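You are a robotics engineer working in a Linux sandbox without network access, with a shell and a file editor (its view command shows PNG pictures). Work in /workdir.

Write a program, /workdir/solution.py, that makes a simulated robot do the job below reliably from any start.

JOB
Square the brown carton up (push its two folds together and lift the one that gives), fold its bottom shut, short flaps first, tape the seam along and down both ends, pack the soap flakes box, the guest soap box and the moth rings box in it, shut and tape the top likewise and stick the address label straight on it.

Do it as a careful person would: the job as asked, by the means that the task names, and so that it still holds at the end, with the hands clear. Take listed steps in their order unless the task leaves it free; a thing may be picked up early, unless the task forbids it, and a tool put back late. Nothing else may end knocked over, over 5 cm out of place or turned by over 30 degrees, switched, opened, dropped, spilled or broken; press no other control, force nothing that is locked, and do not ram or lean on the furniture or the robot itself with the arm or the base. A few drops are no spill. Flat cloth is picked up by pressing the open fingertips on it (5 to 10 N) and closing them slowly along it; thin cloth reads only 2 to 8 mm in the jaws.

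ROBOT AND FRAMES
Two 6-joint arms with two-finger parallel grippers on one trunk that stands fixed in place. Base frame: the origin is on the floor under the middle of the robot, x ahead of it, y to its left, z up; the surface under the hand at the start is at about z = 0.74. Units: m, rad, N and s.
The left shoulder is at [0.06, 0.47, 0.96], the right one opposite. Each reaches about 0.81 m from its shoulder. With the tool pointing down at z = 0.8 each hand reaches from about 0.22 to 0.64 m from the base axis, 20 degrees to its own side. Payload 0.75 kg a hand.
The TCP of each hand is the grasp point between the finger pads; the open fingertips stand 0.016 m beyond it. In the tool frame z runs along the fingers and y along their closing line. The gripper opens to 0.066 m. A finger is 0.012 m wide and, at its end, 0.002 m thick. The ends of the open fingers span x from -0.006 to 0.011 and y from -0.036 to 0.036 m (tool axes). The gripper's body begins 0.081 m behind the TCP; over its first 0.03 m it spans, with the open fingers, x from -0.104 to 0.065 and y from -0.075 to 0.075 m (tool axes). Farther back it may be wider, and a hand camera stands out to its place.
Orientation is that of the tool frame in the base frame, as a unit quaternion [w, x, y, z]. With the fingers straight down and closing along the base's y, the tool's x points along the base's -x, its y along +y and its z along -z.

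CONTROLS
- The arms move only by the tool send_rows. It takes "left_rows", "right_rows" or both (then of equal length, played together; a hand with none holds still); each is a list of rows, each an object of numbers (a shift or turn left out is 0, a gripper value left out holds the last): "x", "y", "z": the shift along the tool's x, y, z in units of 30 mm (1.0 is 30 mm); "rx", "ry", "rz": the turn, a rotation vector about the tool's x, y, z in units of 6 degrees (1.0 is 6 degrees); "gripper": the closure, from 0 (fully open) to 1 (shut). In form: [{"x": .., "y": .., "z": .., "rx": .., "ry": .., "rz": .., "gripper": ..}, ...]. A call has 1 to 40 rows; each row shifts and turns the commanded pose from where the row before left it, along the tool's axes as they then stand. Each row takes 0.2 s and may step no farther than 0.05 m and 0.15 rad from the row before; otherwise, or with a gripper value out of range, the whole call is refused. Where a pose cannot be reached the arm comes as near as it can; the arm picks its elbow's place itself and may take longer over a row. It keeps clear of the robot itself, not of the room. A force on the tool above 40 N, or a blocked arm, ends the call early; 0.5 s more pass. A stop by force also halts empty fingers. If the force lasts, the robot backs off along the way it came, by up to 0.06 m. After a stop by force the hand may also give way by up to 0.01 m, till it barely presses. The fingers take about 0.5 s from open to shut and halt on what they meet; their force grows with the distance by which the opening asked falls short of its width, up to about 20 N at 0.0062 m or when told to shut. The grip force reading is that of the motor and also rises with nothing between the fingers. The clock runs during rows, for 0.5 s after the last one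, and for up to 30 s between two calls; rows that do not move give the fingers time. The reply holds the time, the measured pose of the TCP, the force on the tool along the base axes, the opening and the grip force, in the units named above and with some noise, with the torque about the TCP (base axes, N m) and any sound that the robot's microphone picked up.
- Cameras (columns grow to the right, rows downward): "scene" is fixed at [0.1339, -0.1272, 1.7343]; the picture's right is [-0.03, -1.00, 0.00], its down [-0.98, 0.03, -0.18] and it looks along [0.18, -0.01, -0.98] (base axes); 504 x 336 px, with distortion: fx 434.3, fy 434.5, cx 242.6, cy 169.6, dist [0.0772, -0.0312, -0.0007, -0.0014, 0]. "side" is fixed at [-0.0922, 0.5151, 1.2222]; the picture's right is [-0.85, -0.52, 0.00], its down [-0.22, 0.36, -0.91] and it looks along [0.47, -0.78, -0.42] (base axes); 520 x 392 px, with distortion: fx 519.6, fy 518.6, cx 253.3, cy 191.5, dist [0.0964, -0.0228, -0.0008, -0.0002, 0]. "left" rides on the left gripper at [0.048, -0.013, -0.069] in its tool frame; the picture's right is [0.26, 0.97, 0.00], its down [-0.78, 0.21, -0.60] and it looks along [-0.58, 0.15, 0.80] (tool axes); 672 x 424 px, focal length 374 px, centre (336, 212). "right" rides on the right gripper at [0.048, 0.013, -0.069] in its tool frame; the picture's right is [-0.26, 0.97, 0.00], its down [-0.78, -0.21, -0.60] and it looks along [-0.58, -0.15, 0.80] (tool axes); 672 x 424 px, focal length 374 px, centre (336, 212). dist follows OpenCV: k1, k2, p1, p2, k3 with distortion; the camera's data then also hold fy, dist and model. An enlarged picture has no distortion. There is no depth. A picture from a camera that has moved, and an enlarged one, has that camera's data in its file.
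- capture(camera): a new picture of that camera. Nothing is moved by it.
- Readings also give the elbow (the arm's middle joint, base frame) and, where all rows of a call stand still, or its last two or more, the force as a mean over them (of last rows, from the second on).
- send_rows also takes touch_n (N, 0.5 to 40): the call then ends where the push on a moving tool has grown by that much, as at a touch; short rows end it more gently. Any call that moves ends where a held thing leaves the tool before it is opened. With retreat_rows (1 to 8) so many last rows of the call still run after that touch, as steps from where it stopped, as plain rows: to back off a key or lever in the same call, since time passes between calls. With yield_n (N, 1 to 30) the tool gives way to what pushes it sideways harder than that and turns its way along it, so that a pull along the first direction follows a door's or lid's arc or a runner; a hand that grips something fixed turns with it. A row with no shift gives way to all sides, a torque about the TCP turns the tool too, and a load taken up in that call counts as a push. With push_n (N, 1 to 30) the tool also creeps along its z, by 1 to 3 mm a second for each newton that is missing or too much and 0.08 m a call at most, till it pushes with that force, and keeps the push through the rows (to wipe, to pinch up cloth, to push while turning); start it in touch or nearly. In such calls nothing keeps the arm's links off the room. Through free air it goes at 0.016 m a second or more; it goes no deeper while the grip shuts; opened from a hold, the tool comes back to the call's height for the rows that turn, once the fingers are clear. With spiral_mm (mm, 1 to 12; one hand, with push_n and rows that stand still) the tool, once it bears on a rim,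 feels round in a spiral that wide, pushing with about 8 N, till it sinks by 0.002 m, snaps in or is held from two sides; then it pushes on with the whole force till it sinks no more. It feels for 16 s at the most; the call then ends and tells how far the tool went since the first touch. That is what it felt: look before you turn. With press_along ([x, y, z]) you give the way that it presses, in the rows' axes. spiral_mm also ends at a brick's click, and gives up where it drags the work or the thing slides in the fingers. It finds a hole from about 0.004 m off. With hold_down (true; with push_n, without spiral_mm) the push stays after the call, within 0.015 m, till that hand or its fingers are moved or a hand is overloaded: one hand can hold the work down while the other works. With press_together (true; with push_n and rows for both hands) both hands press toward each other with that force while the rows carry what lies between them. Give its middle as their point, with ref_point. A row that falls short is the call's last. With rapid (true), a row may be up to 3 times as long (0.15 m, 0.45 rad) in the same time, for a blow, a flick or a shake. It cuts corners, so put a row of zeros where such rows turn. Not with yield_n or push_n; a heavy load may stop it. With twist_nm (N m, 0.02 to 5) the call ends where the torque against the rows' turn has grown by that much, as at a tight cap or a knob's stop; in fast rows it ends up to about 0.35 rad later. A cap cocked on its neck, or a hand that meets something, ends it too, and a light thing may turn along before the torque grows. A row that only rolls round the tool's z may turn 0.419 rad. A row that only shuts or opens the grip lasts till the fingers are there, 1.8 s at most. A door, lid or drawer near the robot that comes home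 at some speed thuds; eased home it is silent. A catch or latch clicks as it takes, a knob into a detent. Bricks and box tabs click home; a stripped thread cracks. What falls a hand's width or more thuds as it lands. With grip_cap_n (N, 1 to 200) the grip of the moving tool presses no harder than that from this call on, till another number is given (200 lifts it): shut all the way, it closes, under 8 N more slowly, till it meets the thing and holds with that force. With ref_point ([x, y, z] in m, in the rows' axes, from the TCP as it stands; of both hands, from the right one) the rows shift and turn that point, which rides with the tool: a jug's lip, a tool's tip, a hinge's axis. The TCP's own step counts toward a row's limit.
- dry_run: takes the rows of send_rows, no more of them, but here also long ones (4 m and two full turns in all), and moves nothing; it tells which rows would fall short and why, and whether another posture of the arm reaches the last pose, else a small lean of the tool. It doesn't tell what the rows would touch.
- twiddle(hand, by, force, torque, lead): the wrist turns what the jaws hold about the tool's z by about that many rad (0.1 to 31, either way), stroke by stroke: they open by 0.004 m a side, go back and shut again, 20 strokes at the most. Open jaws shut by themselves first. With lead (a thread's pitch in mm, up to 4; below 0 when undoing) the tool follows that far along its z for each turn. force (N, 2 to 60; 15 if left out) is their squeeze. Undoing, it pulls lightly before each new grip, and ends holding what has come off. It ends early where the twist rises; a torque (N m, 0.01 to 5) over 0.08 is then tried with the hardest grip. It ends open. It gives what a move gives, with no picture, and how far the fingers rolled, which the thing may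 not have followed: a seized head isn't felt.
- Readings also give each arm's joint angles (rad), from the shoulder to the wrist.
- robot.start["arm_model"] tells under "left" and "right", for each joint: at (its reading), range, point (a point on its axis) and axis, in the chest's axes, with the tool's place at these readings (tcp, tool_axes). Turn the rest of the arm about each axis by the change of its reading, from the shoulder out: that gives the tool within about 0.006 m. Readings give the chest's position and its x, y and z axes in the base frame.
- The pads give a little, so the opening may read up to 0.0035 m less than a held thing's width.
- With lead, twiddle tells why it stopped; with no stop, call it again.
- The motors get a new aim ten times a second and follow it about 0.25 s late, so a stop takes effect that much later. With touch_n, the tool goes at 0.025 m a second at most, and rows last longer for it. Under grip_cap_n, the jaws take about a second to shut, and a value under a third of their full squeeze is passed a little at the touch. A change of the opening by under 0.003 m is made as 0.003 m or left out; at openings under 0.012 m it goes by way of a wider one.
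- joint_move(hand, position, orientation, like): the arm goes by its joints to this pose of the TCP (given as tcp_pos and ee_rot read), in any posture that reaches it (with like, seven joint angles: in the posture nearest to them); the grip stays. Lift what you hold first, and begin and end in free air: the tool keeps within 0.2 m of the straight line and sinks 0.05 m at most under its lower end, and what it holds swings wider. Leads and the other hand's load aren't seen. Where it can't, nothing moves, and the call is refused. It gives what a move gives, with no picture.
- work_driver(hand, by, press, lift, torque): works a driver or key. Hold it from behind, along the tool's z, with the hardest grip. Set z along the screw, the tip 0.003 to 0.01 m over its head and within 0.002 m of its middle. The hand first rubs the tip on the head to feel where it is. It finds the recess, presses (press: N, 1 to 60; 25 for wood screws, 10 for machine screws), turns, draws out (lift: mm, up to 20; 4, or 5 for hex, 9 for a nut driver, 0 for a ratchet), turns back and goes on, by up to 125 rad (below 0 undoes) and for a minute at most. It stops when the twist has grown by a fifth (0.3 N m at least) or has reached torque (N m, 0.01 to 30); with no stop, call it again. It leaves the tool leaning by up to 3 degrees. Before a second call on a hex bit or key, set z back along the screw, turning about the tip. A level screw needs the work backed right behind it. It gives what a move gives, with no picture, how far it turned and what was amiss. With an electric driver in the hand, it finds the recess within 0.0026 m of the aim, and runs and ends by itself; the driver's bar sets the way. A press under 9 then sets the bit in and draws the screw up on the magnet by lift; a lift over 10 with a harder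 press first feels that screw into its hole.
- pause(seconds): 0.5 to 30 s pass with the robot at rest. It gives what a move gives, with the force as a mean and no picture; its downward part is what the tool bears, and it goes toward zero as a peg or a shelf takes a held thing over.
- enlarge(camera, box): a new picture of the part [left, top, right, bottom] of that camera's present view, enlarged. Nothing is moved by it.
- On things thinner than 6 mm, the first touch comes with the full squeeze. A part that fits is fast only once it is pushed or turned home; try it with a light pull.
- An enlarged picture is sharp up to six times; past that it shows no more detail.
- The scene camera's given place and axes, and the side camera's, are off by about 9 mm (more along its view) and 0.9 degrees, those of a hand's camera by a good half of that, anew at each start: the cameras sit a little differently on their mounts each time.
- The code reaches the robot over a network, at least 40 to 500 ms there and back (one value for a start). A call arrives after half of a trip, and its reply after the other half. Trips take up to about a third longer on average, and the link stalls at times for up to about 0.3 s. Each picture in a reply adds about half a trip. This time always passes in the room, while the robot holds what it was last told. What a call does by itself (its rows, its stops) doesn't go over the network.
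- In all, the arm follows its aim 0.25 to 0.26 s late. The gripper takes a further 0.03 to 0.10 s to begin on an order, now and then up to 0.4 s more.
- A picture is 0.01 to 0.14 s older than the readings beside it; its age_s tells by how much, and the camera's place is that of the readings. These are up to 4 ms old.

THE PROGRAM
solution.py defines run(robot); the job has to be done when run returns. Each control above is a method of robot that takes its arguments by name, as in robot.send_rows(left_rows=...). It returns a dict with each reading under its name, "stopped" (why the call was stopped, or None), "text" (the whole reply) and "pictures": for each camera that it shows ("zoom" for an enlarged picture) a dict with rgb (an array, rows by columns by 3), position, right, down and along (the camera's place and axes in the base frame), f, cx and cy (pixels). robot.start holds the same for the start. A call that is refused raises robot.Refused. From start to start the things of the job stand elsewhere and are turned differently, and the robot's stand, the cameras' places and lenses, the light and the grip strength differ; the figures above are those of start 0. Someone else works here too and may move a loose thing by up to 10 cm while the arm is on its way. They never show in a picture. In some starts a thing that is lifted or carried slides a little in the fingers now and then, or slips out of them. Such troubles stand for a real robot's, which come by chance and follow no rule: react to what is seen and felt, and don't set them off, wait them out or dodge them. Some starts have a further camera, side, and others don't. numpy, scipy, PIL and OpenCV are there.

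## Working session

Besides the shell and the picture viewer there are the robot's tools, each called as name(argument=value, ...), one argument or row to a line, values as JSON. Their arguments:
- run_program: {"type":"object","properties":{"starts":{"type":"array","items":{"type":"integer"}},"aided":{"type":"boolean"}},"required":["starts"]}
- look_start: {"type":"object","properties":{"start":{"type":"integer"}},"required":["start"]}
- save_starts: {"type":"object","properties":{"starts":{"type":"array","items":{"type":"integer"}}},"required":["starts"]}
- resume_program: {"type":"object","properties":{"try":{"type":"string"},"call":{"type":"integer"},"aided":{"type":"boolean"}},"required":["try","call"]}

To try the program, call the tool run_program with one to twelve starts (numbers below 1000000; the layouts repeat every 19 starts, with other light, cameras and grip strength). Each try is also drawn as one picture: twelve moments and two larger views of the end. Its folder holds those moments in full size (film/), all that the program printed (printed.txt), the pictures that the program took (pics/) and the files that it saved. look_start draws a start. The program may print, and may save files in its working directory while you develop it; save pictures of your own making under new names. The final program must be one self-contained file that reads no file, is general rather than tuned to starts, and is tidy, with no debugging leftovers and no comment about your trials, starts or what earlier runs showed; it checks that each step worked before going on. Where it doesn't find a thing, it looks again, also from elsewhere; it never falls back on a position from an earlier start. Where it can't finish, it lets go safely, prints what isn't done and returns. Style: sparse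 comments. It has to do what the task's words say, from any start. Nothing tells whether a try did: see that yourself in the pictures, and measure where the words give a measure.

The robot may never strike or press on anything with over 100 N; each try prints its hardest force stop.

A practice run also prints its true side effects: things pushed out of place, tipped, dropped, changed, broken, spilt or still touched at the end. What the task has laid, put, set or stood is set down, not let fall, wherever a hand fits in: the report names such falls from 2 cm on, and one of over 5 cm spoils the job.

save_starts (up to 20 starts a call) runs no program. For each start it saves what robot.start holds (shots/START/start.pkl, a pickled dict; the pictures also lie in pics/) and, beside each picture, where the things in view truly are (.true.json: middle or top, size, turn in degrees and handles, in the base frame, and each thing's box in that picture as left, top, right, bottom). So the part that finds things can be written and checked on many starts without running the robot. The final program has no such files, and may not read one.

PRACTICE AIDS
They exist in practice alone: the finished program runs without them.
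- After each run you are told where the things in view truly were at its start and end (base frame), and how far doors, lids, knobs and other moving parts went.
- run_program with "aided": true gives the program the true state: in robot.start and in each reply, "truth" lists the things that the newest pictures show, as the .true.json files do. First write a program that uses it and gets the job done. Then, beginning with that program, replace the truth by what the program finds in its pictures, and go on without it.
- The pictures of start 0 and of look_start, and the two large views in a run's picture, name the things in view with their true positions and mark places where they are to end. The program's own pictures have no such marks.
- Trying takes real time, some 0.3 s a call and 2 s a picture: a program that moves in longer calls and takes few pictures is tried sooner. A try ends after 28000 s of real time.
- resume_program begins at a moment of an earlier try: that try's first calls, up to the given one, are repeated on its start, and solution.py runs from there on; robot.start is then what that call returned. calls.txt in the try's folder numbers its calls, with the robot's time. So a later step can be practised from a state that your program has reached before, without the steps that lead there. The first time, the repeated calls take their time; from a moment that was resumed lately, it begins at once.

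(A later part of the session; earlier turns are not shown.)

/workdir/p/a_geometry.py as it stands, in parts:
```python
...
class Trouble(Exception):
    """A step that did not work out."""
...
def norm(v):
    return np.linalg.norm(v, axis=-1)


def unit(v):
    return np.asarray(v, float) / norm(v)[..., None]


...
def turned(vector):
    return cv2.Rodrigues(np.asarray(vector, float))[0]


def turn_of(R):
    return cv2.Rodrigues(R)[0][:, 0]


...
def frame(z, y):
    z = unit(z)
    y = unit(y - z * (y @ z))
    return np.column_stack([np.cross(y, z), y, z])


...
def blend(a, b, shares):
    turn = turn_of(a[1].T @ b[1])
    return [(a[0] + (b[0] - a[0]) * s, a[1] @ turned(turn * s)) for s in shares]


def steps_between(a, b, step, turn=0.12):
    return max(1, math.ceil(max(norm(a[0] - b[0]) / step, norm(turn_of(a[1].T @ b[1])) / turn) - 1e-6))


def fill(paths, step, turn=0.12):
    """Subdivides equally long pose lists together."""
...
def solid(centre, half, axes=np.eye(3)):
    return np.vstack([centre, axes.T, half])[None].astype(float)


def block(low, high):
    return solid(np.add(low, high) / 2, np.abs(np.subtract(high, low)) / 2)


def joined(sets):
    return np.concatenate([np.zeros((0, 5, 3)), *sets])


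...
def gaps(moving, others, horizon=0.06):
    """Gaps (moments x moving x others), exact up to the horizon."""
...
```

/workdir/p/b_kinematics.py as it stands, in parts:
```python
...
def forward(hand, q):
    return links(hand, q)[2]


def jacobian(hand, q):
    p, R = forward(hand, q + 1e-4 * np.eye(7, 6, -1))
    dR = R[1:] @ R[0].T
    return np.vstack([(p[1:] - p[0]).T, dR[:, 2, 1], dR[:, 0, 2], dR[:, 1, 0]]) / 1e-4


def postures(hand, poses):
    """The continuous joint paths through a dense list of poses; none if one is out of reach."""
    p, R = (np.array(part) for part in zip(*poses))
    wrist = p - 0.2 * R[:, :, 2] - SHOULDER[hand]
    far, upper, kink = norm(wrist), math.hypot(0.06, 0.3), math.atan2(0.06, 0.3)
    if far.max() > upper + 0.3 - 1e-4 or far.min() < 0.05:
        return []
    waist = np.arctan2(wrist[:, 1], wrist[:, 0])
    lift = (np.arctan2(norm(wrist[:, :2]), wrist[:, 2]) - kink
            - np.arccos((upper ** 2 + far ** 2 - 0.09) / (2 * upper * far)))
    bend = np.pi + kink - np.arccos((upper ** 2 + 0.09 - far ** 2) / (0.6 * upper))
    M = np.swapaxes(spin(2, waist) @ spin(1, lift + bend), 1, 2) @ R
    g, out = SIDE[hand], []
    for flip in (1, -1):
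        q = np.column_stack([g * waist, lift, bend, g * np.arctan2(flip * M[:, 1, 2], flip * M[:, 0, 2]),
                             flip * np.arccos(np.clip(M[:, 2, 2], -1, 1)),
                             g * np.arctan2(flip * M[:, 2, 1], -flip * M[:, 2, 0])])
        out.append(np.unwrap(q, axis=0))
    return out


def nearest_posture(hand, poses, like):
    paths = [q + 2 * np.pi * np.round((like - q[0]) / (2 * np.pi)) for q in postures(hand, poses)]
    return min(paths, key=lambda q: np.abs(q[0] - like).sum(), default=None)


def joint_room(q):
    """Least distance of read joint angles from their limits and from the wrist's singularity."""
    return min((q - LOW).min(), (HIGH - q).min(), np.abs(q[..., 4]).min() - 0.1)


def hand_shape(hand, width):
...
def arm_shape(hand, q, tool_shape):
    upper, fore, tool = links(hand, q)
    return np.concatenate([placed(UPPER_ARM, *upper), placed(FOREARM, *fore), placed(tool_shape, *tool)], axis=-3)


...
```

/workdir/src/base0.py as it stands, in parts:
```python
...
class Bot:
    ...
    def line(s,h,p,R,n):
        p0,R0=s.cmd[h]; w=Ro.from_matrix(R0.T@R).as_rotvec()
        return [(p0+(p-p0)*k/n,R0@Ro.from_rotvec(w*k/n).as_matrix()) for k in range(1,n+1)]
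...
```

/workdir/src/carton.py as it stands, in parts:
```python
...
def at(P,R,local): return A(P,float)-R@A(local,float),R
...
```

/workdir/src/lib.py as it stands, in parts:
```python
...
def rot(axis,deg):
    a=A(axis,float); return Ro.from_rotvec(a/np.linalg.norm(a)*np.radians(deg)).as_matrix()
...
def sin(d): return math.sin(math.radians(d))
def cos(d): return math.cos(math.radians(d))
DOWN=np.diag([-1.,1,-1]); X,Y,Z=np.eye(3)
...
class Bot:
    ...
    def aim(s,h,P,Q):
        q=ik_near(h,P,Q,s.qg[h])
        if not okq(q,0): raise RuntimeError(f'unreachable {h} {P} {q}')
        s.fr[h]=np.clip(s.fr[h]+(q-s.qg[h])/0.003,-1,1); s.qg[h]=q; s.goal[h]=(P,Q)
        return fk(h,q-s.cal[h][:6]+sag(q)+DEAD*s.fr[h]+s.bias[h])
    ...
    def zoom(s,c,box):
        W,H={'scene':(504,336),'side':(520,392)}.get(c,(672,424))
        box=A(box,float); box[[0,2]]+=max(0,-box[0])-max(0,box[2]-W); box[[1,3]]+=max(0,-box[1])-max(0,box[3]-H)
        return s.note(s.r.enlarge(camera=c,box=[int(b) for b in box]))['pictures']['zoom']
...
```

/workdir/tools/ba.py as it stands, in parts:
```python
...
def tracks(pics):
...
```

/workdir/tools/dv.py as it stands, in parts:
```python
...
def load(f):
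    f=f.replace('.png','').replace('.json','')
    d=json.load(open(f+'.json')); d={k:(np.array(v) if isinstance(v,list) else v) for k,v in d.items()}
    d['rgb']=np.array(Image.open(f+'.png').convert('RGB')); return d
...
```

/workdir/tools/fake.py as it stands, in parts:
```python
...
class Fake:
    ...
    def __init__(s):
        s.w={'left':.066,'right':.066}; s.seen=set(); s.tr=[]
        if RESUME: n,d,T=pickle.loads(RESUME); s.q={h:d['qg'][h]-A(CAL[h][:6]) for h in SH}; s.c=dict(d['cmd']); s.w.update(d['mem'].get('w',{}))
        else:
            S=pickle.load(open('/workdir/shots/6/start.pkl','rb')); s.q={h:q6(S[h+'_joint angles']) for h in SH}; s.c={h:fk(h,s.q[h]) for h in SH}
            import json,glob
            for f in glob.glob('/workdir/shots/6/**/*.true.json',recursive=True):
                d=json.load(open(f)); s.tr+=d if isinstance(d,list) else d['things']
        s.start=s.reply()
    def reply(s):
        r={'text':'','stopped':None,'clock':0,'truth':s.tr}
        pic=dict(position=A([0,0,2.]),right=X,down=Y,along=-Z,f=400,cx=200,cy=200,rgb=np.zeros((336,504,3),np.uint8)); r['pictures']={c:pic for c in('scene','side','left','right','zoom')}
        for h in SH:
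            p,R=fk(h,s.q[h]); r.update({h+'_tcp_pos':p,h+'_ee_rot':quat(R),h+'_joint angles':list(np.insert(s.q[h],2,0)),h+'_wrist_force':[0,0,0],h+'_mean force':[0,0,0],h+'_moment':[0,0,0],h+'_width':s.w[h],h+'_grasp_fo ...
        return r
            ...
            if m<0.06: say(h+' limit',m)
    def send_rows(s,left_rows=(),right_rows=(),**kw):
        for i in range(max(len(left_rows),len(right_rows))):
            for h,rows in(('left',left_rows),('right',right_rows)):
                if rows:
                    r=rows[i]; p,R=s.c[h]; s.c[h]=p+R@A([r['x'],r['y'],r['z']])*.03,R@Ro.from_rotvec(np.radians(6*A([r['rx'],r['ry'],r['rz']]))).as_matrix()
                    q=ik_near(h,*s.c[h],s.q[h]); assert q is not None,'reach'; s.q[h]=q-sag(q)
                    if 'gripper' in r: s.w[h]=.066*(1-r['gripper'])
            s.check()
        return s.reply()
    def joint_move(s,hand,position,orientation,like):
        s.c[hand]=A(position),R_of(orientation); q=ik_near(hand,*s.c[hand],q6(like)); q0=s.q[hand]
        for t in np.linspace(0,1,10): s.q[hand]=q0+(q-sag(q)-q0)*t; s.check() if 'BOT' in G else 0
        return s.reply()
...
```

```bash
cd /workdir/p && cat > c_arms.py <<'E'
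# ---------------------------------------------------------------- moving the arms

STICTION = vec(3.4, 15, 7.5, 4, 5, 4) * 1e-3
NOTHING = joined([])


def sag(q):
    return vec(0, -0.012 - 0.057 * (0.06 * math.cos(q[1]) + 0.3 * math.sin(q[1])), -0.006, 0, 0, 0)


def eased(path):
    """Slows the end of a joint path so that the arm does not overshoot."""
    return np.vstack([path[:-1], path[-2] + np.outer([0.62, 0.88, 1], path[-1] - path[-2])])


class Arms:
    """Drives the arms in true joint angles, which are the read ones plus a calibrated offset."""

    def __init__(self, robot):
        self.robot, self.last = robot, robot.start
        self.offset = {hand: np.zeros(6) for hand in HANDS}
        self.width = {hand: self.last[hand + '_width'] for hand in HANDS}
        self.load = {hand: NOTHING for hand in HANDS}
        self.sent, self.aim, self.drag, self.bias, self.unsure = {}, {}, {}, {}, {}
        self.heard = ''
        for hand in HANDS:
            self.resync(hand)

    def call(self, name, **arguments):
        self.last = getattr(self.robot, name)(**arguments)
        self.heard += ''.join(line for line in self.last['text'].splitlines() if line.startswith('heard'))
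        if self.last['stopped'] or 'out of reach' in self.last['text']:
            for hand in HANDS:
                if name == 'pause' or hand + '_rows' in arguments or hand == arguments.get('hand'):
                    self.resync(hand)
            return False
        return True

    def pause(self):
        return self.call('pause', seconds=0.5)

    def read_pose(self, hand):
        w, x, y, z = self.last[hand + '_ee_rot']
        return np.array(self.last[hand + '_tcp_pos']), Rotation.from_quat([x, y, z, w]).as_matrix()

    def read_joints(self, hand):
        coarse = np.delete(self.last[hand + '_joint angles'], 2)
        fine = nearest_posture(hand, [self.read_pose(hand)], coarse)
        return fine[0] if fine is not None and np.abs(fine[0] - coarse).max() < 0.012 else coarse

    def joints(self, hand):
        return self.read_joints(hand) + self.offset[hand]

    def pose(self, hand):
        return forward(hand, self.joints(hand))

    def goal(self, hand):
        return forward(hand, self.aim[hand])

    def opening(self, hand):
        return self.last[hand + '_width']

    def force(self, hand):
        return np.array(self.last[hand + '_wrist_force'])

    def tool_shape(self, hand, width=None):
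        return joined([hand_shape(hand, max(self.width[hand], self.opening(hand)) if width is None else width),
                       self.load[hand]])

    def shape(self, hand):
        return arm_shape(hand, self.joints(hand), self.tool_shape(hand))

    def resync(self, hand):
        self.sent[hand], self.aim[hand] = self.read_pose(hand), self.joints(hand)
        self.drag[hand], self.bias[hand], self.unsure[hand] = np.zeros(6), np.zeros(6), True

    def command(self, hand, q):
        """The pose to ask for so that the joints come to rest at q, despite weight and friction."""
        self.drag[hand] = np.clip(self.drag[hand] + (q - self.aim[hand]) / 0.003, -1, 1)
        self.aim[hand] = q
        return q - self.offset[hand] + sag(q) + STICTION * self.drag[hand] + self.bias[hand]

    def swing(self, hand, q):
        """One move by the joints; it also fixes what the commanded pose is."""
        asked = self.command(hand, q)
        self.sent[hand], self.unsure[hand] = forward(hand, asked), False
        x, y, z, w = Rotation.from_matrix(self.sent[hand][1]).as_quat().tolist()
        try:
            return self.call('joint_move', hand=hand, position=self.sent[hand][0].tolist(), orientation=[w, x, y, z],
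                             like=np.insert(asked, 2, 0).tolist())
        except self.robot.Refused:
            self.resync(hand)
            return False

    def follow(self, paths, widths=(), **options):
        """Plays joint paths of equal length, a row for each entry. False if the robot stopped early."""
        self.width.update(widths)
        rows = {hand: [] for hand in paths}
        for entry in zip(*paths.values()):
            poses = {hand: forward(hand, self.command(hand, q)) for hand, q in zip(paths, entry)}
            n = max(steps_between(self.sent[hand], poses[hand], 0.049, 0.147) for hand in paths)
            for hand in paths:
                for p, R in blend(self.sent[hand], poses[hand], np.arange(1, n + 1) / n):
                    p0, R0 = self.sent[hand]
                    values = [*(p - p0) @ R0 / 0.03, *np.degrees(turn_of(R0.T @ R)) / 6]
                    row = dict(zip(('x', 'y', 'z', 'rx', 'ry', 'rz'), map(float, values)))
                    if hand in widths:
                        row['gripper'] = float(np.clip(1 - widths[hand] / OPEN, 0, 1))
                    rows[hand].append(row)
                    self.sent[hand] = p0 + R0 @ vec(*values[:3]) * 0.03, R0 @ turned(np.radians(values[3:]) * 6)
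        return all(self.call('send_rows', **{hand + '_rows': part[i:i + 40] for hand, part in rows.items()}, **options)
                   for i in range(0, max(map(len, rows.values())), 40))

    def grip(self, hand, width, **options):
        return self.follow({hand: [self.aim[hand]]}, {hand: width}, **options)

    def trace(self, tracks, step, turn=0.12):
        """Joint paths from the present aim through pose lists."""
        n = max(map(len, tracks.values()))
        dense = fill({hand: [self.goal(hand), *track, *track[-1:] * (n - len(track))]
                      for hand, track in tracks.items()}, step, turn)
        paths = {hand: nearest_posture(hand, poses, self.aim[hand]) for hand, poses in dense.items()}
        for hand, q in paths.items():
            if q is None or joint_room(q[1:] - self.offset[hand]) < -0.03:
                raise Trouble(f'the {hand} hand cannot reach where it has to go')
        return paths

    def move(self, step=0.02, turn=0.12, widths=(), options=(), **tracks):
        paths = self.trace(tracks, step, turn)
        return self.follow({hand: eased(q)[1:] for hand, q in paths.items()}, widths, **dict(options))

    def correct(self, hand, free):
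        """Leans the command against a load, so that the fingertips keep their aim across a direction."""
        (p, R), (P, Q) = self.pose(hand), self.goal(hand)
        error = P + 0.016 * Q[:, 2] - p - 0.016 * R[:, 2]
        twist = np.r_[error - free * (error @ free), turn_of(Q @ R.T)]
        self.bias[hand] = self.bias[hand] + 0.8 * np.linalg.lstsq(jacobian(hand, self.joints(hand)), twist, 1e-2)[0]


class Room:
    """Known obstacles, and collision-free joint paths among them."""

    def __init__(self, arms):
        self.arms = arms
        self.things = {'table': (block((-0.2, -2, 0.5), (2, 2, TABLE)), 0.02), 'platform': (PLATFORM, 0.025),
                       'behind': (block((-0.6, -0.3, 0.8), (0.0, 0.3, 2)), 0.02)}
        self.random = np.random.default_rng(0)

    def put(self, name, solids, margin=0.025):
        self.things[name] = solids, margin

    def obstacles(self, without=()):
        kept = [thing for name, thing in self.things.items() if name not in without]
        return joined(solids for solids, _ in kept), np.concatenate([[m] * len(solids) for solids, m in kept])

    def clearance(self, hand, q, tool_shape, obstacles):
        """Gaps between an arm's parts, but the upper arm, and obstacles along a joint path."""
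        shape = arm_shape(hand, q, tool_shape)
        own = gaps(shape[:, ARM_PARTS + 1:], np.concatenate([shape[:, :3], np.broadcast_to(self.base(hand), (len(q), 1, 5, 3))], 1))
        return gaps(shape[:, 1:], obstacles), own.min((1, 2))

    @staticmethod
    def base(hand):
        return solid(SHOULDER[hand] - 0.04 * Z, (0.075, 0.075, 0.1))

    def route(self, hand, goal):
        """Corner points of a path from the present aim to a goal, by a two-way random tree."""
        arms, start = self.arms, self.arms.aim[hand]
        tool, other = arms.tool_shape(hand), arms.shape(OTHER[hand])
        solids, margins = self.obstacles()
        solids, margins = joined([solids, other]), np.r_[margins, [0.04] * len(other)]
        at_ends, own_at_ends = self.clearance(hand, np.array([start, goal]), tool, solids)
        low, high = LOW + arms.offset[hand] + 0.06, HIGH + arms.offset[hand] - 0.06

        def length(a, b):
            return norm((a - b) * LEVER)

        def free(a, b):
            q = np.linspace(a, b, 2 + int(length(a, b) / 0.02))
            for part in (q[2::5], q):
                if len(part):
                    gap, own = self.clearance(hand, part, tool, solids)
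                    need = margins
                    for end, there in zip((start, goal), at_ends):
                        need = np.minimum(need, there - 0.003 + 0.1 * length(part, end)[:, None, None])
                    if (gap < need).any() or own.min() < min(0.01, own_at_ends.min() - 0.003):
                        return False
            return True

        def grow(tree, target):
            nearest = min(tree, key=lambda path: length(path[-1], target))
            share = min(1, 0.25 / max(length(nearest[-1], target), 1e-9))
            q = nearest[-1] + (target - nearest[-1]) * share
            if free(nearest[-1], q):
                tree.append(nearest + [q])
                return tree[-1] if share == 1 else grow(tree, target) or tree[-1]

        trees, path = ([[start]], [[goal]]), [start, goal] if free(start, goal) else None
        for i in range(600):
            if path:
                break
            spread = self.random.uniform(0.02, 0.12 + 0.0005 * i)
            sample = start + (goal - start) * self.random.uniform() + self.random.normal(0, spread, 6) / LEVER
            sample[1] -= 0.8 * spread
            one = grow(trees[i % 2], np.clip(sample, low, high))
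            two = one and grow(trees[1 - i % 2], one[-1])
            if two and length(one[-1], two[-1]) < 1e-9:
                path = (one + two[-2::-1])[::1 - 2 * (i % 2)]
        if not path:
            raise Trouble(f'no free way for the {hand} hand')
        for _ in range(25 if len(path) > 2 else 0):
            i, j = np.sort(self.random.integers(len(path) - 1, size=2))
            a, b = (path[k] + (path[k + 1] - path[k]) * self.random.uniform() for k in (i, j))
            if i < j and free(a, b):
                path[i + 1:j + 1] = [a, b]
        for i in range(len(path) - 2, 0, -1):
            if free(path[i - 1], path[i + 1]):
                del path[i]
        return path

    def travel(self, hand, goal):
        """Moves a hand through free air; the wrist's singularity is crossed by a joint move."""
        arms = self.arms
        arms.bias[hand] = np.zeros(6)
        if arms.unsure[hand]:
            arms.swing(hand, arms.joints(hand))
        corners_, path = self.route(hand, goal), [arms.aim[hand]]
        for a, b in zip(corners_, corners_[1:]):
            n = max(norm((a - b) * LEVER) / 0.05, np.abs(a - b).max() / 0.13)
            path += list(eased(np.linspace(a, b, 2 + int(n)))[1:])
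        path = np.array(path)
        singular = np.abs(path[:, 4] - arms.offset[hand][4]) < 0.15
        awkward = singular[1:] | singular[:-1]
        for by_joints, group in itertools.groupby(range(1, len(path)), key=lambda i: awkward[i - 1]):
            part = path[list(group)]
            stops = part[::-8][::-1]
            if not (all(arms.swing(hand, q) for q in stops) if by_joints else arms.follow({hand: part})):
                raise Trouble(f'the {hand} hand was stopped on its way')
        if np.abs(arms.joints(hand) - goal).max() > 0.1 and not arms.swing(hand, goal):
            raise Trouble(f'the {hand} hand did not arrive')

    def slack(self, hand, q, width=None, without=('carton', 'table')):
        """How much room a joint path has to spare, in metres: to obstacles and, scaled, to joint limits."""
        solids, margins = self.obstacles(without + ('platform',))
        tool, read = self.arms.tool_shape(hand, width), q - self.arms.offset[hand]
        gap, own = self.clearance(hand, q, tool, solids)
        platform = gaps(arm_shape(hand, read, tool)[:, 2:], PLATFORM).min()
        return min((gap - margins + 0.012).min(), own.min(), platform - 0.004, 0.15 * (joint_room(read) - 0.04))


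E
cat > d_cameras.py <<'E'
# ---------------------------------------------------------------- cameras and their calibration

MOUNT = {hand: (vec(0.0478, SIDE[hand] * 0.0126, -0.0695),
                frame(vec(-0.5768, -SIDE[hand] * 0.1528, 0.8025), vec(-0.7757, -SIDE[hand] * 0.2055, -0.5967)))
         for hand in HANDS}


def looking(hand, eye, target, across):
    """The tool pose that aims a hand's camera; across is roughly the picture's downward."""
    shift, axes = MOUNT[hand]
    R = frame(target - eye, across) @ axes.T
    return eye - R @ shift, R


def camera_pose(name, given, fix):
    """Given are a hand's read joints or a fixed camera's stated pose; fix holds the calibrated errors."""
    if name in HANDS:
        p, R = forward(name, given + fix[6:])
        return p + R @ (MOUNT[name][0] + fix[:3]), R @ turned(fix[3:6]) @ MOUNT[name][1]
    return given[0] + fix[:3], turned(fix[3:6]) @ given[1]


class View:
    """An undistorted picture with its camera's pose and the robot's shape at that moment."""

    def __init__(self, name, picture, given, fix, robot_shape=NOTHING):
        self.name, self.given, self.robot_shape = name, given, robot_shape
        self.rgb, self.f, self.centre = picture['rgb'], picture['f'], vec(picture['cx'], picture['cy']) - 0.5
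        self.size = vec(*self.rgb.shape[1::-1])
        self.eye, self.axes = camera_pose(name, given, fix)

    def project(self, points):
        local = (points - self.eye) @ self.axes
        return self.centre + self.f * local[..., :2] / np.maximum(local[..., 2:], 1e-6)

    def rays(self, pixels):
        return unit(np.insert((pixels - self.centre) / self.f, 2, 1, axis=-1) @ self.axes.T)

    def at_height(self, pixels, z):
        rays = self.rays(pixels)
        return self.eye + rays * (z - self.eye[2]) / rays[..., 2:]

    def inside(self, pixels, border=2):
        return ((pixels > border) & (pixels < self.size - 1 - border)).all(-1)


def features(view):
    grey = cv2.cvtColor(view.rgb, cv2.COLOR_RGB2GRAY)
    found, codes = cv2.SIFT_create(1200, contrastThreshold=0.02).detectAndCompute(grey, None)
    if len(found) < 12:
        return np.zeros((0, 2)), np.zeros((0, 128), np.float32)
    return np.array([point.pt for point in found]) - 0.25, np.sqrt(codes / (codes.sum(1, keepdims=True) + 1e-6))


def matches(one, two, found_one, found_two):
    """Index pairs of features that two views share, on or above the table."""
    base = two.eye - one.eye
    if min(len(found_one[0]), len(found_two[0])) < 12 or norm(base) < 0.02:
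        return []
    alike = found_one[1] @ found_two[1].T
    a, b = np.arange(len(alike)), alike.argmax(1)
    mutual, best = alike.argmax(0)[b] == a, alike[a, b]
    alike[a, b] = 0
    keep = mutual & (1 - best < 0.64 * (1 - alike.max(1)))
    a, b = a[keep], b[keep]
    u, v = one.rays(found_one[0][a]), two.rays(found_two[0][b])
    uv = (u * v).sum(1)
    s, t = (u @ base - uv * (v @ base)) / (1 - uv ** 2 + 1e-9), (uv * (u @ base) - v @ base) / (1 - uv ** 2 + 1e-9)
    P, Q = one.eye + s[:, None] * u, two.eye + t[:, None] * v
    keep = (np.minimum(s, t) > 0.12) & (norm(P - Q) < 0.1 * np.minimum(s, t) + 0.02) & (abs(P[:, 2] - 0.85) < 0.22)
    a, b = a[keep], b[keep]
    if len(a) < 12:
        return []
    _, good = cv2.findEssentialMat((found_one[0][a] - one.centre) / one.f, (found_two[0][b] - two.centre) / two.f,
                                   np.eye(3), cv2.RANSAC, 0.999, 1 / 374)
    return [] if good is None or good.sum() < 12 else zip(a[good[:, 0] > 0], b[good[:, 0] > 0])


def feature_tracks(views):
    """Rows of (view, point, column, row), and a first guess of each point."""
    found, parent = [features(view) for view in views], {}

    def root(key):
        while parent.setdefault(key, key) != key:
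            key = parent[key]
        return key

    for i, j in itertools.combinations(range(len(views)), 2):
        for a, b in matches(views[i], views[j], found[i], found[j]):
            parent[root((i, a))] = root((j, b))
    groups, seen, points = {}, [], []
    for key in list(parent):
        groups.setdefault(root(key), []).append(key)
    for group in groups.values():
        if len(group) >= 3 and len({i for i, _ in group}) == len(group):
            rays = np.array([views[i].rays(found[i][0][k]) for i, k in group])
            across = np.eye(3) - rays[:, :, None] * rays[:, None]
            point = np.linalg.solve(across.sum(0) + 1e-9 * np.eye(3),
                                    np.einsum('nij,nj->i', across, [views[i].eye for i, _ in group]))
            if 0.65 < point[2] < 1.1:
                seen += [(i, len(points), *found[i][0][k]) for i, k in group]
                points.append(point)
    return np.array(seen).reshape(-1, 4), np.array(points)


def calibrate(views):
    """Bundle adjustment of the joint offsets and camera errors. Returns them, the points, and the inliers per camera."""
    seen, points = feature_tracks(views)
    if len(points) < 50:
        raise Trouble('too little texture in view to calibrate the arms')
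    view_of, point_of = seen[:, 0].astype(int), seen[:, 1].astype(int)
    spread = {name: [0.004] * 3 + [0.008] * 3 + [0.05] * 6 if name in HANDS else [0.012] * 3 + [0.02] * 3
              for name in sorted({view.name for view in views})}
    edges = np.cumsum([0] + [len(s) for s in spread.values()])
    span = {name: slice(a, b) for name, a, b in zip(spread, edges, edges[1:])}
    prior, fix = np.concatenate(list(spread.values())) ** -2., np.zeros(edges[-1])
    target = np.array([(row[2:] - views[i].centre) / views[i].f for i, row in zip(view_of, seen)])
    scale = np.array([min(view.f, 700) for view in views])[view_of]
    for step in range(40):
        eyes, axes, change = [], [], np.zeros((len(views), 6, len(fix)))
        for i, view in enumerate(views):
            own = fix[span[view.name]]
            eye, R = camera_pose(view.name, view.given, own)
            eyes.append(eye)
            axes.append(R)
            for k, nudge in enumerate(1e-4 * np.eye(len(own)), span[view.name].start):
                eye2, R2 = camera_pose(view.name, view.given, own + nudge)
                change[i, :, k] = np.r_[eye2 - eye, turn_of(R2 @ R.T)] / 1e-4
        R, ray = np.array(axes)[view_of], points[point_of] - np.array(eyes)[view_of]
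        local = np.einsum('ni,nij->nj', ray, R)
        flat = local[:, :2] / local[:, 2:]
        error = norm(flat - target) * scale
        weight = scale * (1 + (error / max(0.9, 30 * 0.8 ** step)) ** 2) ** (-0.5 if step < 22 else -1)
        by_point = (R[:, :, :2] - R[:, :, 2:] * flat[:, None]).transpose(0, 2, 1) * (weight / local[:, 2])[:, None, None]
        by_fix = np.concatenate([-by_point, np.cross(by_point, ray[:, None])], 2) @ change[view_of]
        both = np.concatenate([by_point, by_fix, ((target - flat) * weight[:, None])[..., None]], 2)
        sums = np.zeros((len(points), 3, both.shape[2]))
        np.add.at(sums, point_of, by_point.transpose(0, 2, 1) @ both)
        reduced = np.linalg.solve(sums[..., :3] + 100 * np.eye(3), sums[..., 3:])
        stacked = both[..., 3:].reshape(-1, len(fix) + 1)
        system = (stacked.T @ stacked - np.einsum('nik,nil->kl', sums[..., 3:], reduced))[:-1] / 16
        update = np.linalg.solve(system[:, :-1] + np.diag(prior), system[:, -1] - prior * fix)
        fix = fix + update
        points = points + reduced[..., -1] - reduced[..., :-1] @ update
    good = error < 1.5
    support = {name: sum(views[i].name == name for i in view_of[good]) for name in span}
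    firm = np.bincount(point_of[good], minlength=len(points)) >= 3
    return {name: fix[part] for name, part in span.items()}, points[firm], support


E
cd /workdir && cat > tools/t_cal.py <<'E'
import pickle,time,sys
exec(''.join(open(f'/workdir/p/{f}.py').read() for f in('a_geometry','b_kinematics','c_arms','d_cameras')))
np.set_printoptions(precision=2,suppress=True,linewidth=200)
def pax(p): u,_,v=np.linalg.svd(np.column_stack([p['right'],p['down'],p['along']])); return u@v
for run in('007_start6','007_start15'):
    log,truth=pickle.load(open(f'/workdir/runs/{run}/cal.pkl','rb')); V=[]
    for h,rd,p in log[1:]:
        if h=='scene': V.append(View(h,p,(p['position'],pax(p)),np.zeros(6)))
        else:
            q=rd[h+'_ee_rot']; R=Rotation.from_quat([*q[1:],q[0]]).as_matrix(); P=np.array(rd[h+'_tcp_pos'])
            V.append(View(h,p,nearest_posture(h,[(P,R)],np.delete(rd[h+'_joint angles'],2))[0],np.zeros(12)))
    ref=None
    for name,idx in(('all',range(37)),('even',[0,1,2,3,4]+list(range(5,37,2))),('odd',[0,1,2,3,4]+list(range(6,37,2))),('first11',list(range(16))+list(range(21,32)))):
        t=time.time(); fix,pts,sup=calibrate([V[i] for i in idx]); print(run,name,len(pts),sup,round(time.time()-t,1),'table',np.median(pts[abs(pts[:,2]-0.742)<0.008,2]).round(4))
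        ref=ref or fix
        for h in HANDS:
            pose=(vec(0.33,-SIDE[h]*0.08,0.85),rot(X,SIDE[h]*40)@DOWN); q=postures(h,[pose])[0][0]
            print('  ',h,fix[h][:3]*1000,np.degrees(fix[h][3:]),'d',(forward(h,q+fix[h][6:])[0]-forward(h,q+ref[h][6:])[0])*1000)
        print('   scene',fix['scene'][:3]*1000,np.degrees(fix['scene'][3:]))
E
python3 tools/t_cal.py
```

```text
007_start6 all 942 {'left': 1329, 'right': 3313, 'scene': 238} 7.8 table 0.7433
   left [-2.34 -2.04  0.48] [-0.09  0.16  0.    0.15  0.08  0.07 -0.11 -0.09  1.07] d [0. 0. 0.]
   right [ 3.2  -3.25 -4.77] [-0.56  0.52  0.16 -1.1  -0.29  0.5   2.66  0.45  4.35] d [0. 0. 0.]
   scene [ 3.41 -0.55  4.87] [ 0.28 -0.97 -0.84]
007_start6 even 450 {'left': 562, 'right': 1244, 'scene': 193} 3.0 table 0.7445
   left [-2.13 -1.71  0.37] [-0.06  0.15 -0.    0.15  0.08  0.04 -0.08 -0.08  1.05] d [ 0.09 -0.16  0.16]
   right [ 3.04 -2.2  -3.25] [-0.39  0.41  0.14 -1.07 -0.41  0.52  2.67  0.5   4.38] d [-0.36  0.3   0.89]
   scene [ 4.17 -1.3   4.44] [ 0.32 -0.94 -0.79]
007_start6 odd 423 {'left': 505, 'right': 1104, 'scene': 202} 2.7 table 0.7437
   left [-2.1  -1.77  0.27] [-0.04  0.05 -0.    0.01  0.25 -0.01 -0.15  0.01  1.14] d [ 0.72  0.56 -1.03]
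   right [ 4.04 -2.46 -2.96] [-0.39  0.42  0.15 -1.1  -0.13  0.42  2.67  0.35  4.35] d [ 0.46  0.12 -0.92]
   scene [ 4.43 -0.29  4.49] [ 0.28 -0.95 -0.69]
007_start6 first11 681 {'left': 995, 'right': 1974, 'scene': 235} 4.2 table 0.7439
   left [-2.36 -1.96  0.47] [-0.06  0.17 -0.    0.22  0.04  0.08 -0.1  -0.09  1.12] d [-0.5  -0.33  0.25]
   right [ 3.44 -3.3  -4.91] [-0.54  0.48  0.16 -1.1  -0.29  0.5   2.69  0.49  4.37] d [-0.16  0.1   0.06]
   scene [ 3.36 -0.4   4.74] [ 0.25 -0.95 -0.86]
007_start15 all 1277 {'left': 3447, 'right': 3511, 'scene': 222} 9.1 table 0.744
   left [-5.05  2.43 -1.29] [ 0.17 -0.07  0.   -0.15  0.05  0.14  0.05 -0.3  -0.63] d [0. 0. 0.]
   right [ 2.69 -1.02 -4.29] [ 0.05  0.1   0.03 -0.89  0.02 -0.19  2.67 -0.    0.48] d [0. 0. 0.]
   scene [ 7.55  0.74 -5.66] [-0.45 -0.27 -0.05]
007_start15 even 723 {'left': 1422, 'right': 1668, 'scene': 213} 3.2 table 0.7442
   left [-4.95  2.13 -1.1 ] [ 0.06 -0.06  0.01 -0.19  0.09  0.1   0.1  -0.27 -0.69] d [ 0.31  0.   -0.04]
   right [ 1.94 -1.08 -3.74] [ 0.07  0.11  0.03 -0.87 -0.04 -0.2   2.63  0.02  0.48] d [-0.06  0.15  0.47]
   scene [ 7.18  0.49 -6.64] [-0.42 -0.32 -0.08]
007_start15 odd 716 {'left': 1597, 'right': 1533, 'scene': 202} 3.7 table 0.7448
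   left [-4.46  1.82 -1.14] [ 0.03 -0.09  0.01 -0.19  0.07  0.17  0.04 -0.36 -0.73] d [ 0.28  0.38 -0.34]
   right [ 3.01 -1.11 -4.09] [-0.01  0.09  0.04 -0.88 -0.1   0.03  2.71 -0.12  0.6 ] d [-0.51 -0.77 -0.21]
   scene [ 6.89 -0.07 -4.96] [-0.38 -0.29 -0.13]
007_start15 first11 976 {'left': 2221, 'right': 2513, 'scene': 234} 5.3 table 0.7435
   left [-5.06  2.35 -1.45] [ 0.17 -0.06  0.   -0.17  0.05  0.14  0.03 -0.3  -0.62] d [0.17 0.11 0.02]
   right [ 2.46 -1.04 -3.86] [ 0.02  0.11  0.03 -0.86 -0.04 -0.17  2.66 -0.02  0.51] d [-0.11  0.12  0.38]
   scene [ 7.47  0.8  -6.07] [-0.43 -0.28 -0.05]
```

```bash
cd /workdir && df -h . | tail -1; du -sh runs; for f in runs/007_start6/pics/00[2347]_*.json; do cat $f; echo; done; python3 -c "
from PIL import Image
import glob
print({Image.open(f).size for f in glob.glob('runs/06[4-9]_start6/pics/*zoom.png')})"; grep -h -m3 -A12 'enlarge' runs/064_start6/texts.txt | head -12 | cut -c1-400; grep -h 'heard' runs/06*/texts.txt | sort | uniq -c | sort -rn | head
```

```text
/dev/vda        252G  2.1G   80G   3% /
566M	runs
{"position": [0.1358, 0.0233, 1.7396], "right": [-0.1448, -0.9895, 0.0], "down": [-0.9571, 0.1401, -0.2537], "along": [0.251, -0.0367, -0.9673], "f": 409.5, "cx": 242.6, "cy": 169.6, "fy": 409.7, "dist": [0.0772, -0.0312, -0.0007, -0.0014, 0], "model": "radial", "age_s": 0.06}
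{"position": [0.1358, 0.0233, 1.7396], "right": [-0.1448, -0.9895, 0.0], "down": [-0.9571, 0.1401, -0.2537], "along": [0.251, -0.0367, -0.9673], "f": 818.9, "cx": 479.3, "cy": 334.6, "age_s": 0.06}
{"position": [0.1358, 0.0233, 1.7396], "right": [-0.1448, -0.9895, 0.0], "down": [-0.9571, 0.1401, -0.2537], "along": [0.251, -0.0367, -0.9673], "f": 818.9, "cx": -11.0, "cy": 334.6, "age_s": 0.107}
{"position": [0.1358, 0.0233, 1.7396], "right": [-0.1448, -0.9895, 0.0], "down": [-0.9571, 0.1401, -0.2537], "along": [0.251, -0.0367, -0.9673], "f": 811.7, "cx": 233.3, "cy": 168.8, "age_s": 0.096}
{(520, 392), (504, 332), (672, 424)}
--- 222 enlarge
2.53 times; it has an f, cx and cy of its own
--- 223 pause
clock: 331.4
left_tcp_pos: [0.3209, -0.0265, 0.9314]
left_ee_rot: [0.271, 0.66, 0.652, -0.258]
left_wrist_force: [0.7, 1.9, 14.8]
left_mean force: [1.06, 2.33, 14.85]
left_moment: [0.04, 0.34, -0.21]
left_width: 0.0658
left_grasp_force: 0.1
left_joint angles: [0.946, 0.41, 0.0, 1.632, 0.801, 0.583, -1.204]
      8 heard: rip
      5 heard: snap
      2 heard: rip, rip, rip
      2 heard: rip, rip
```

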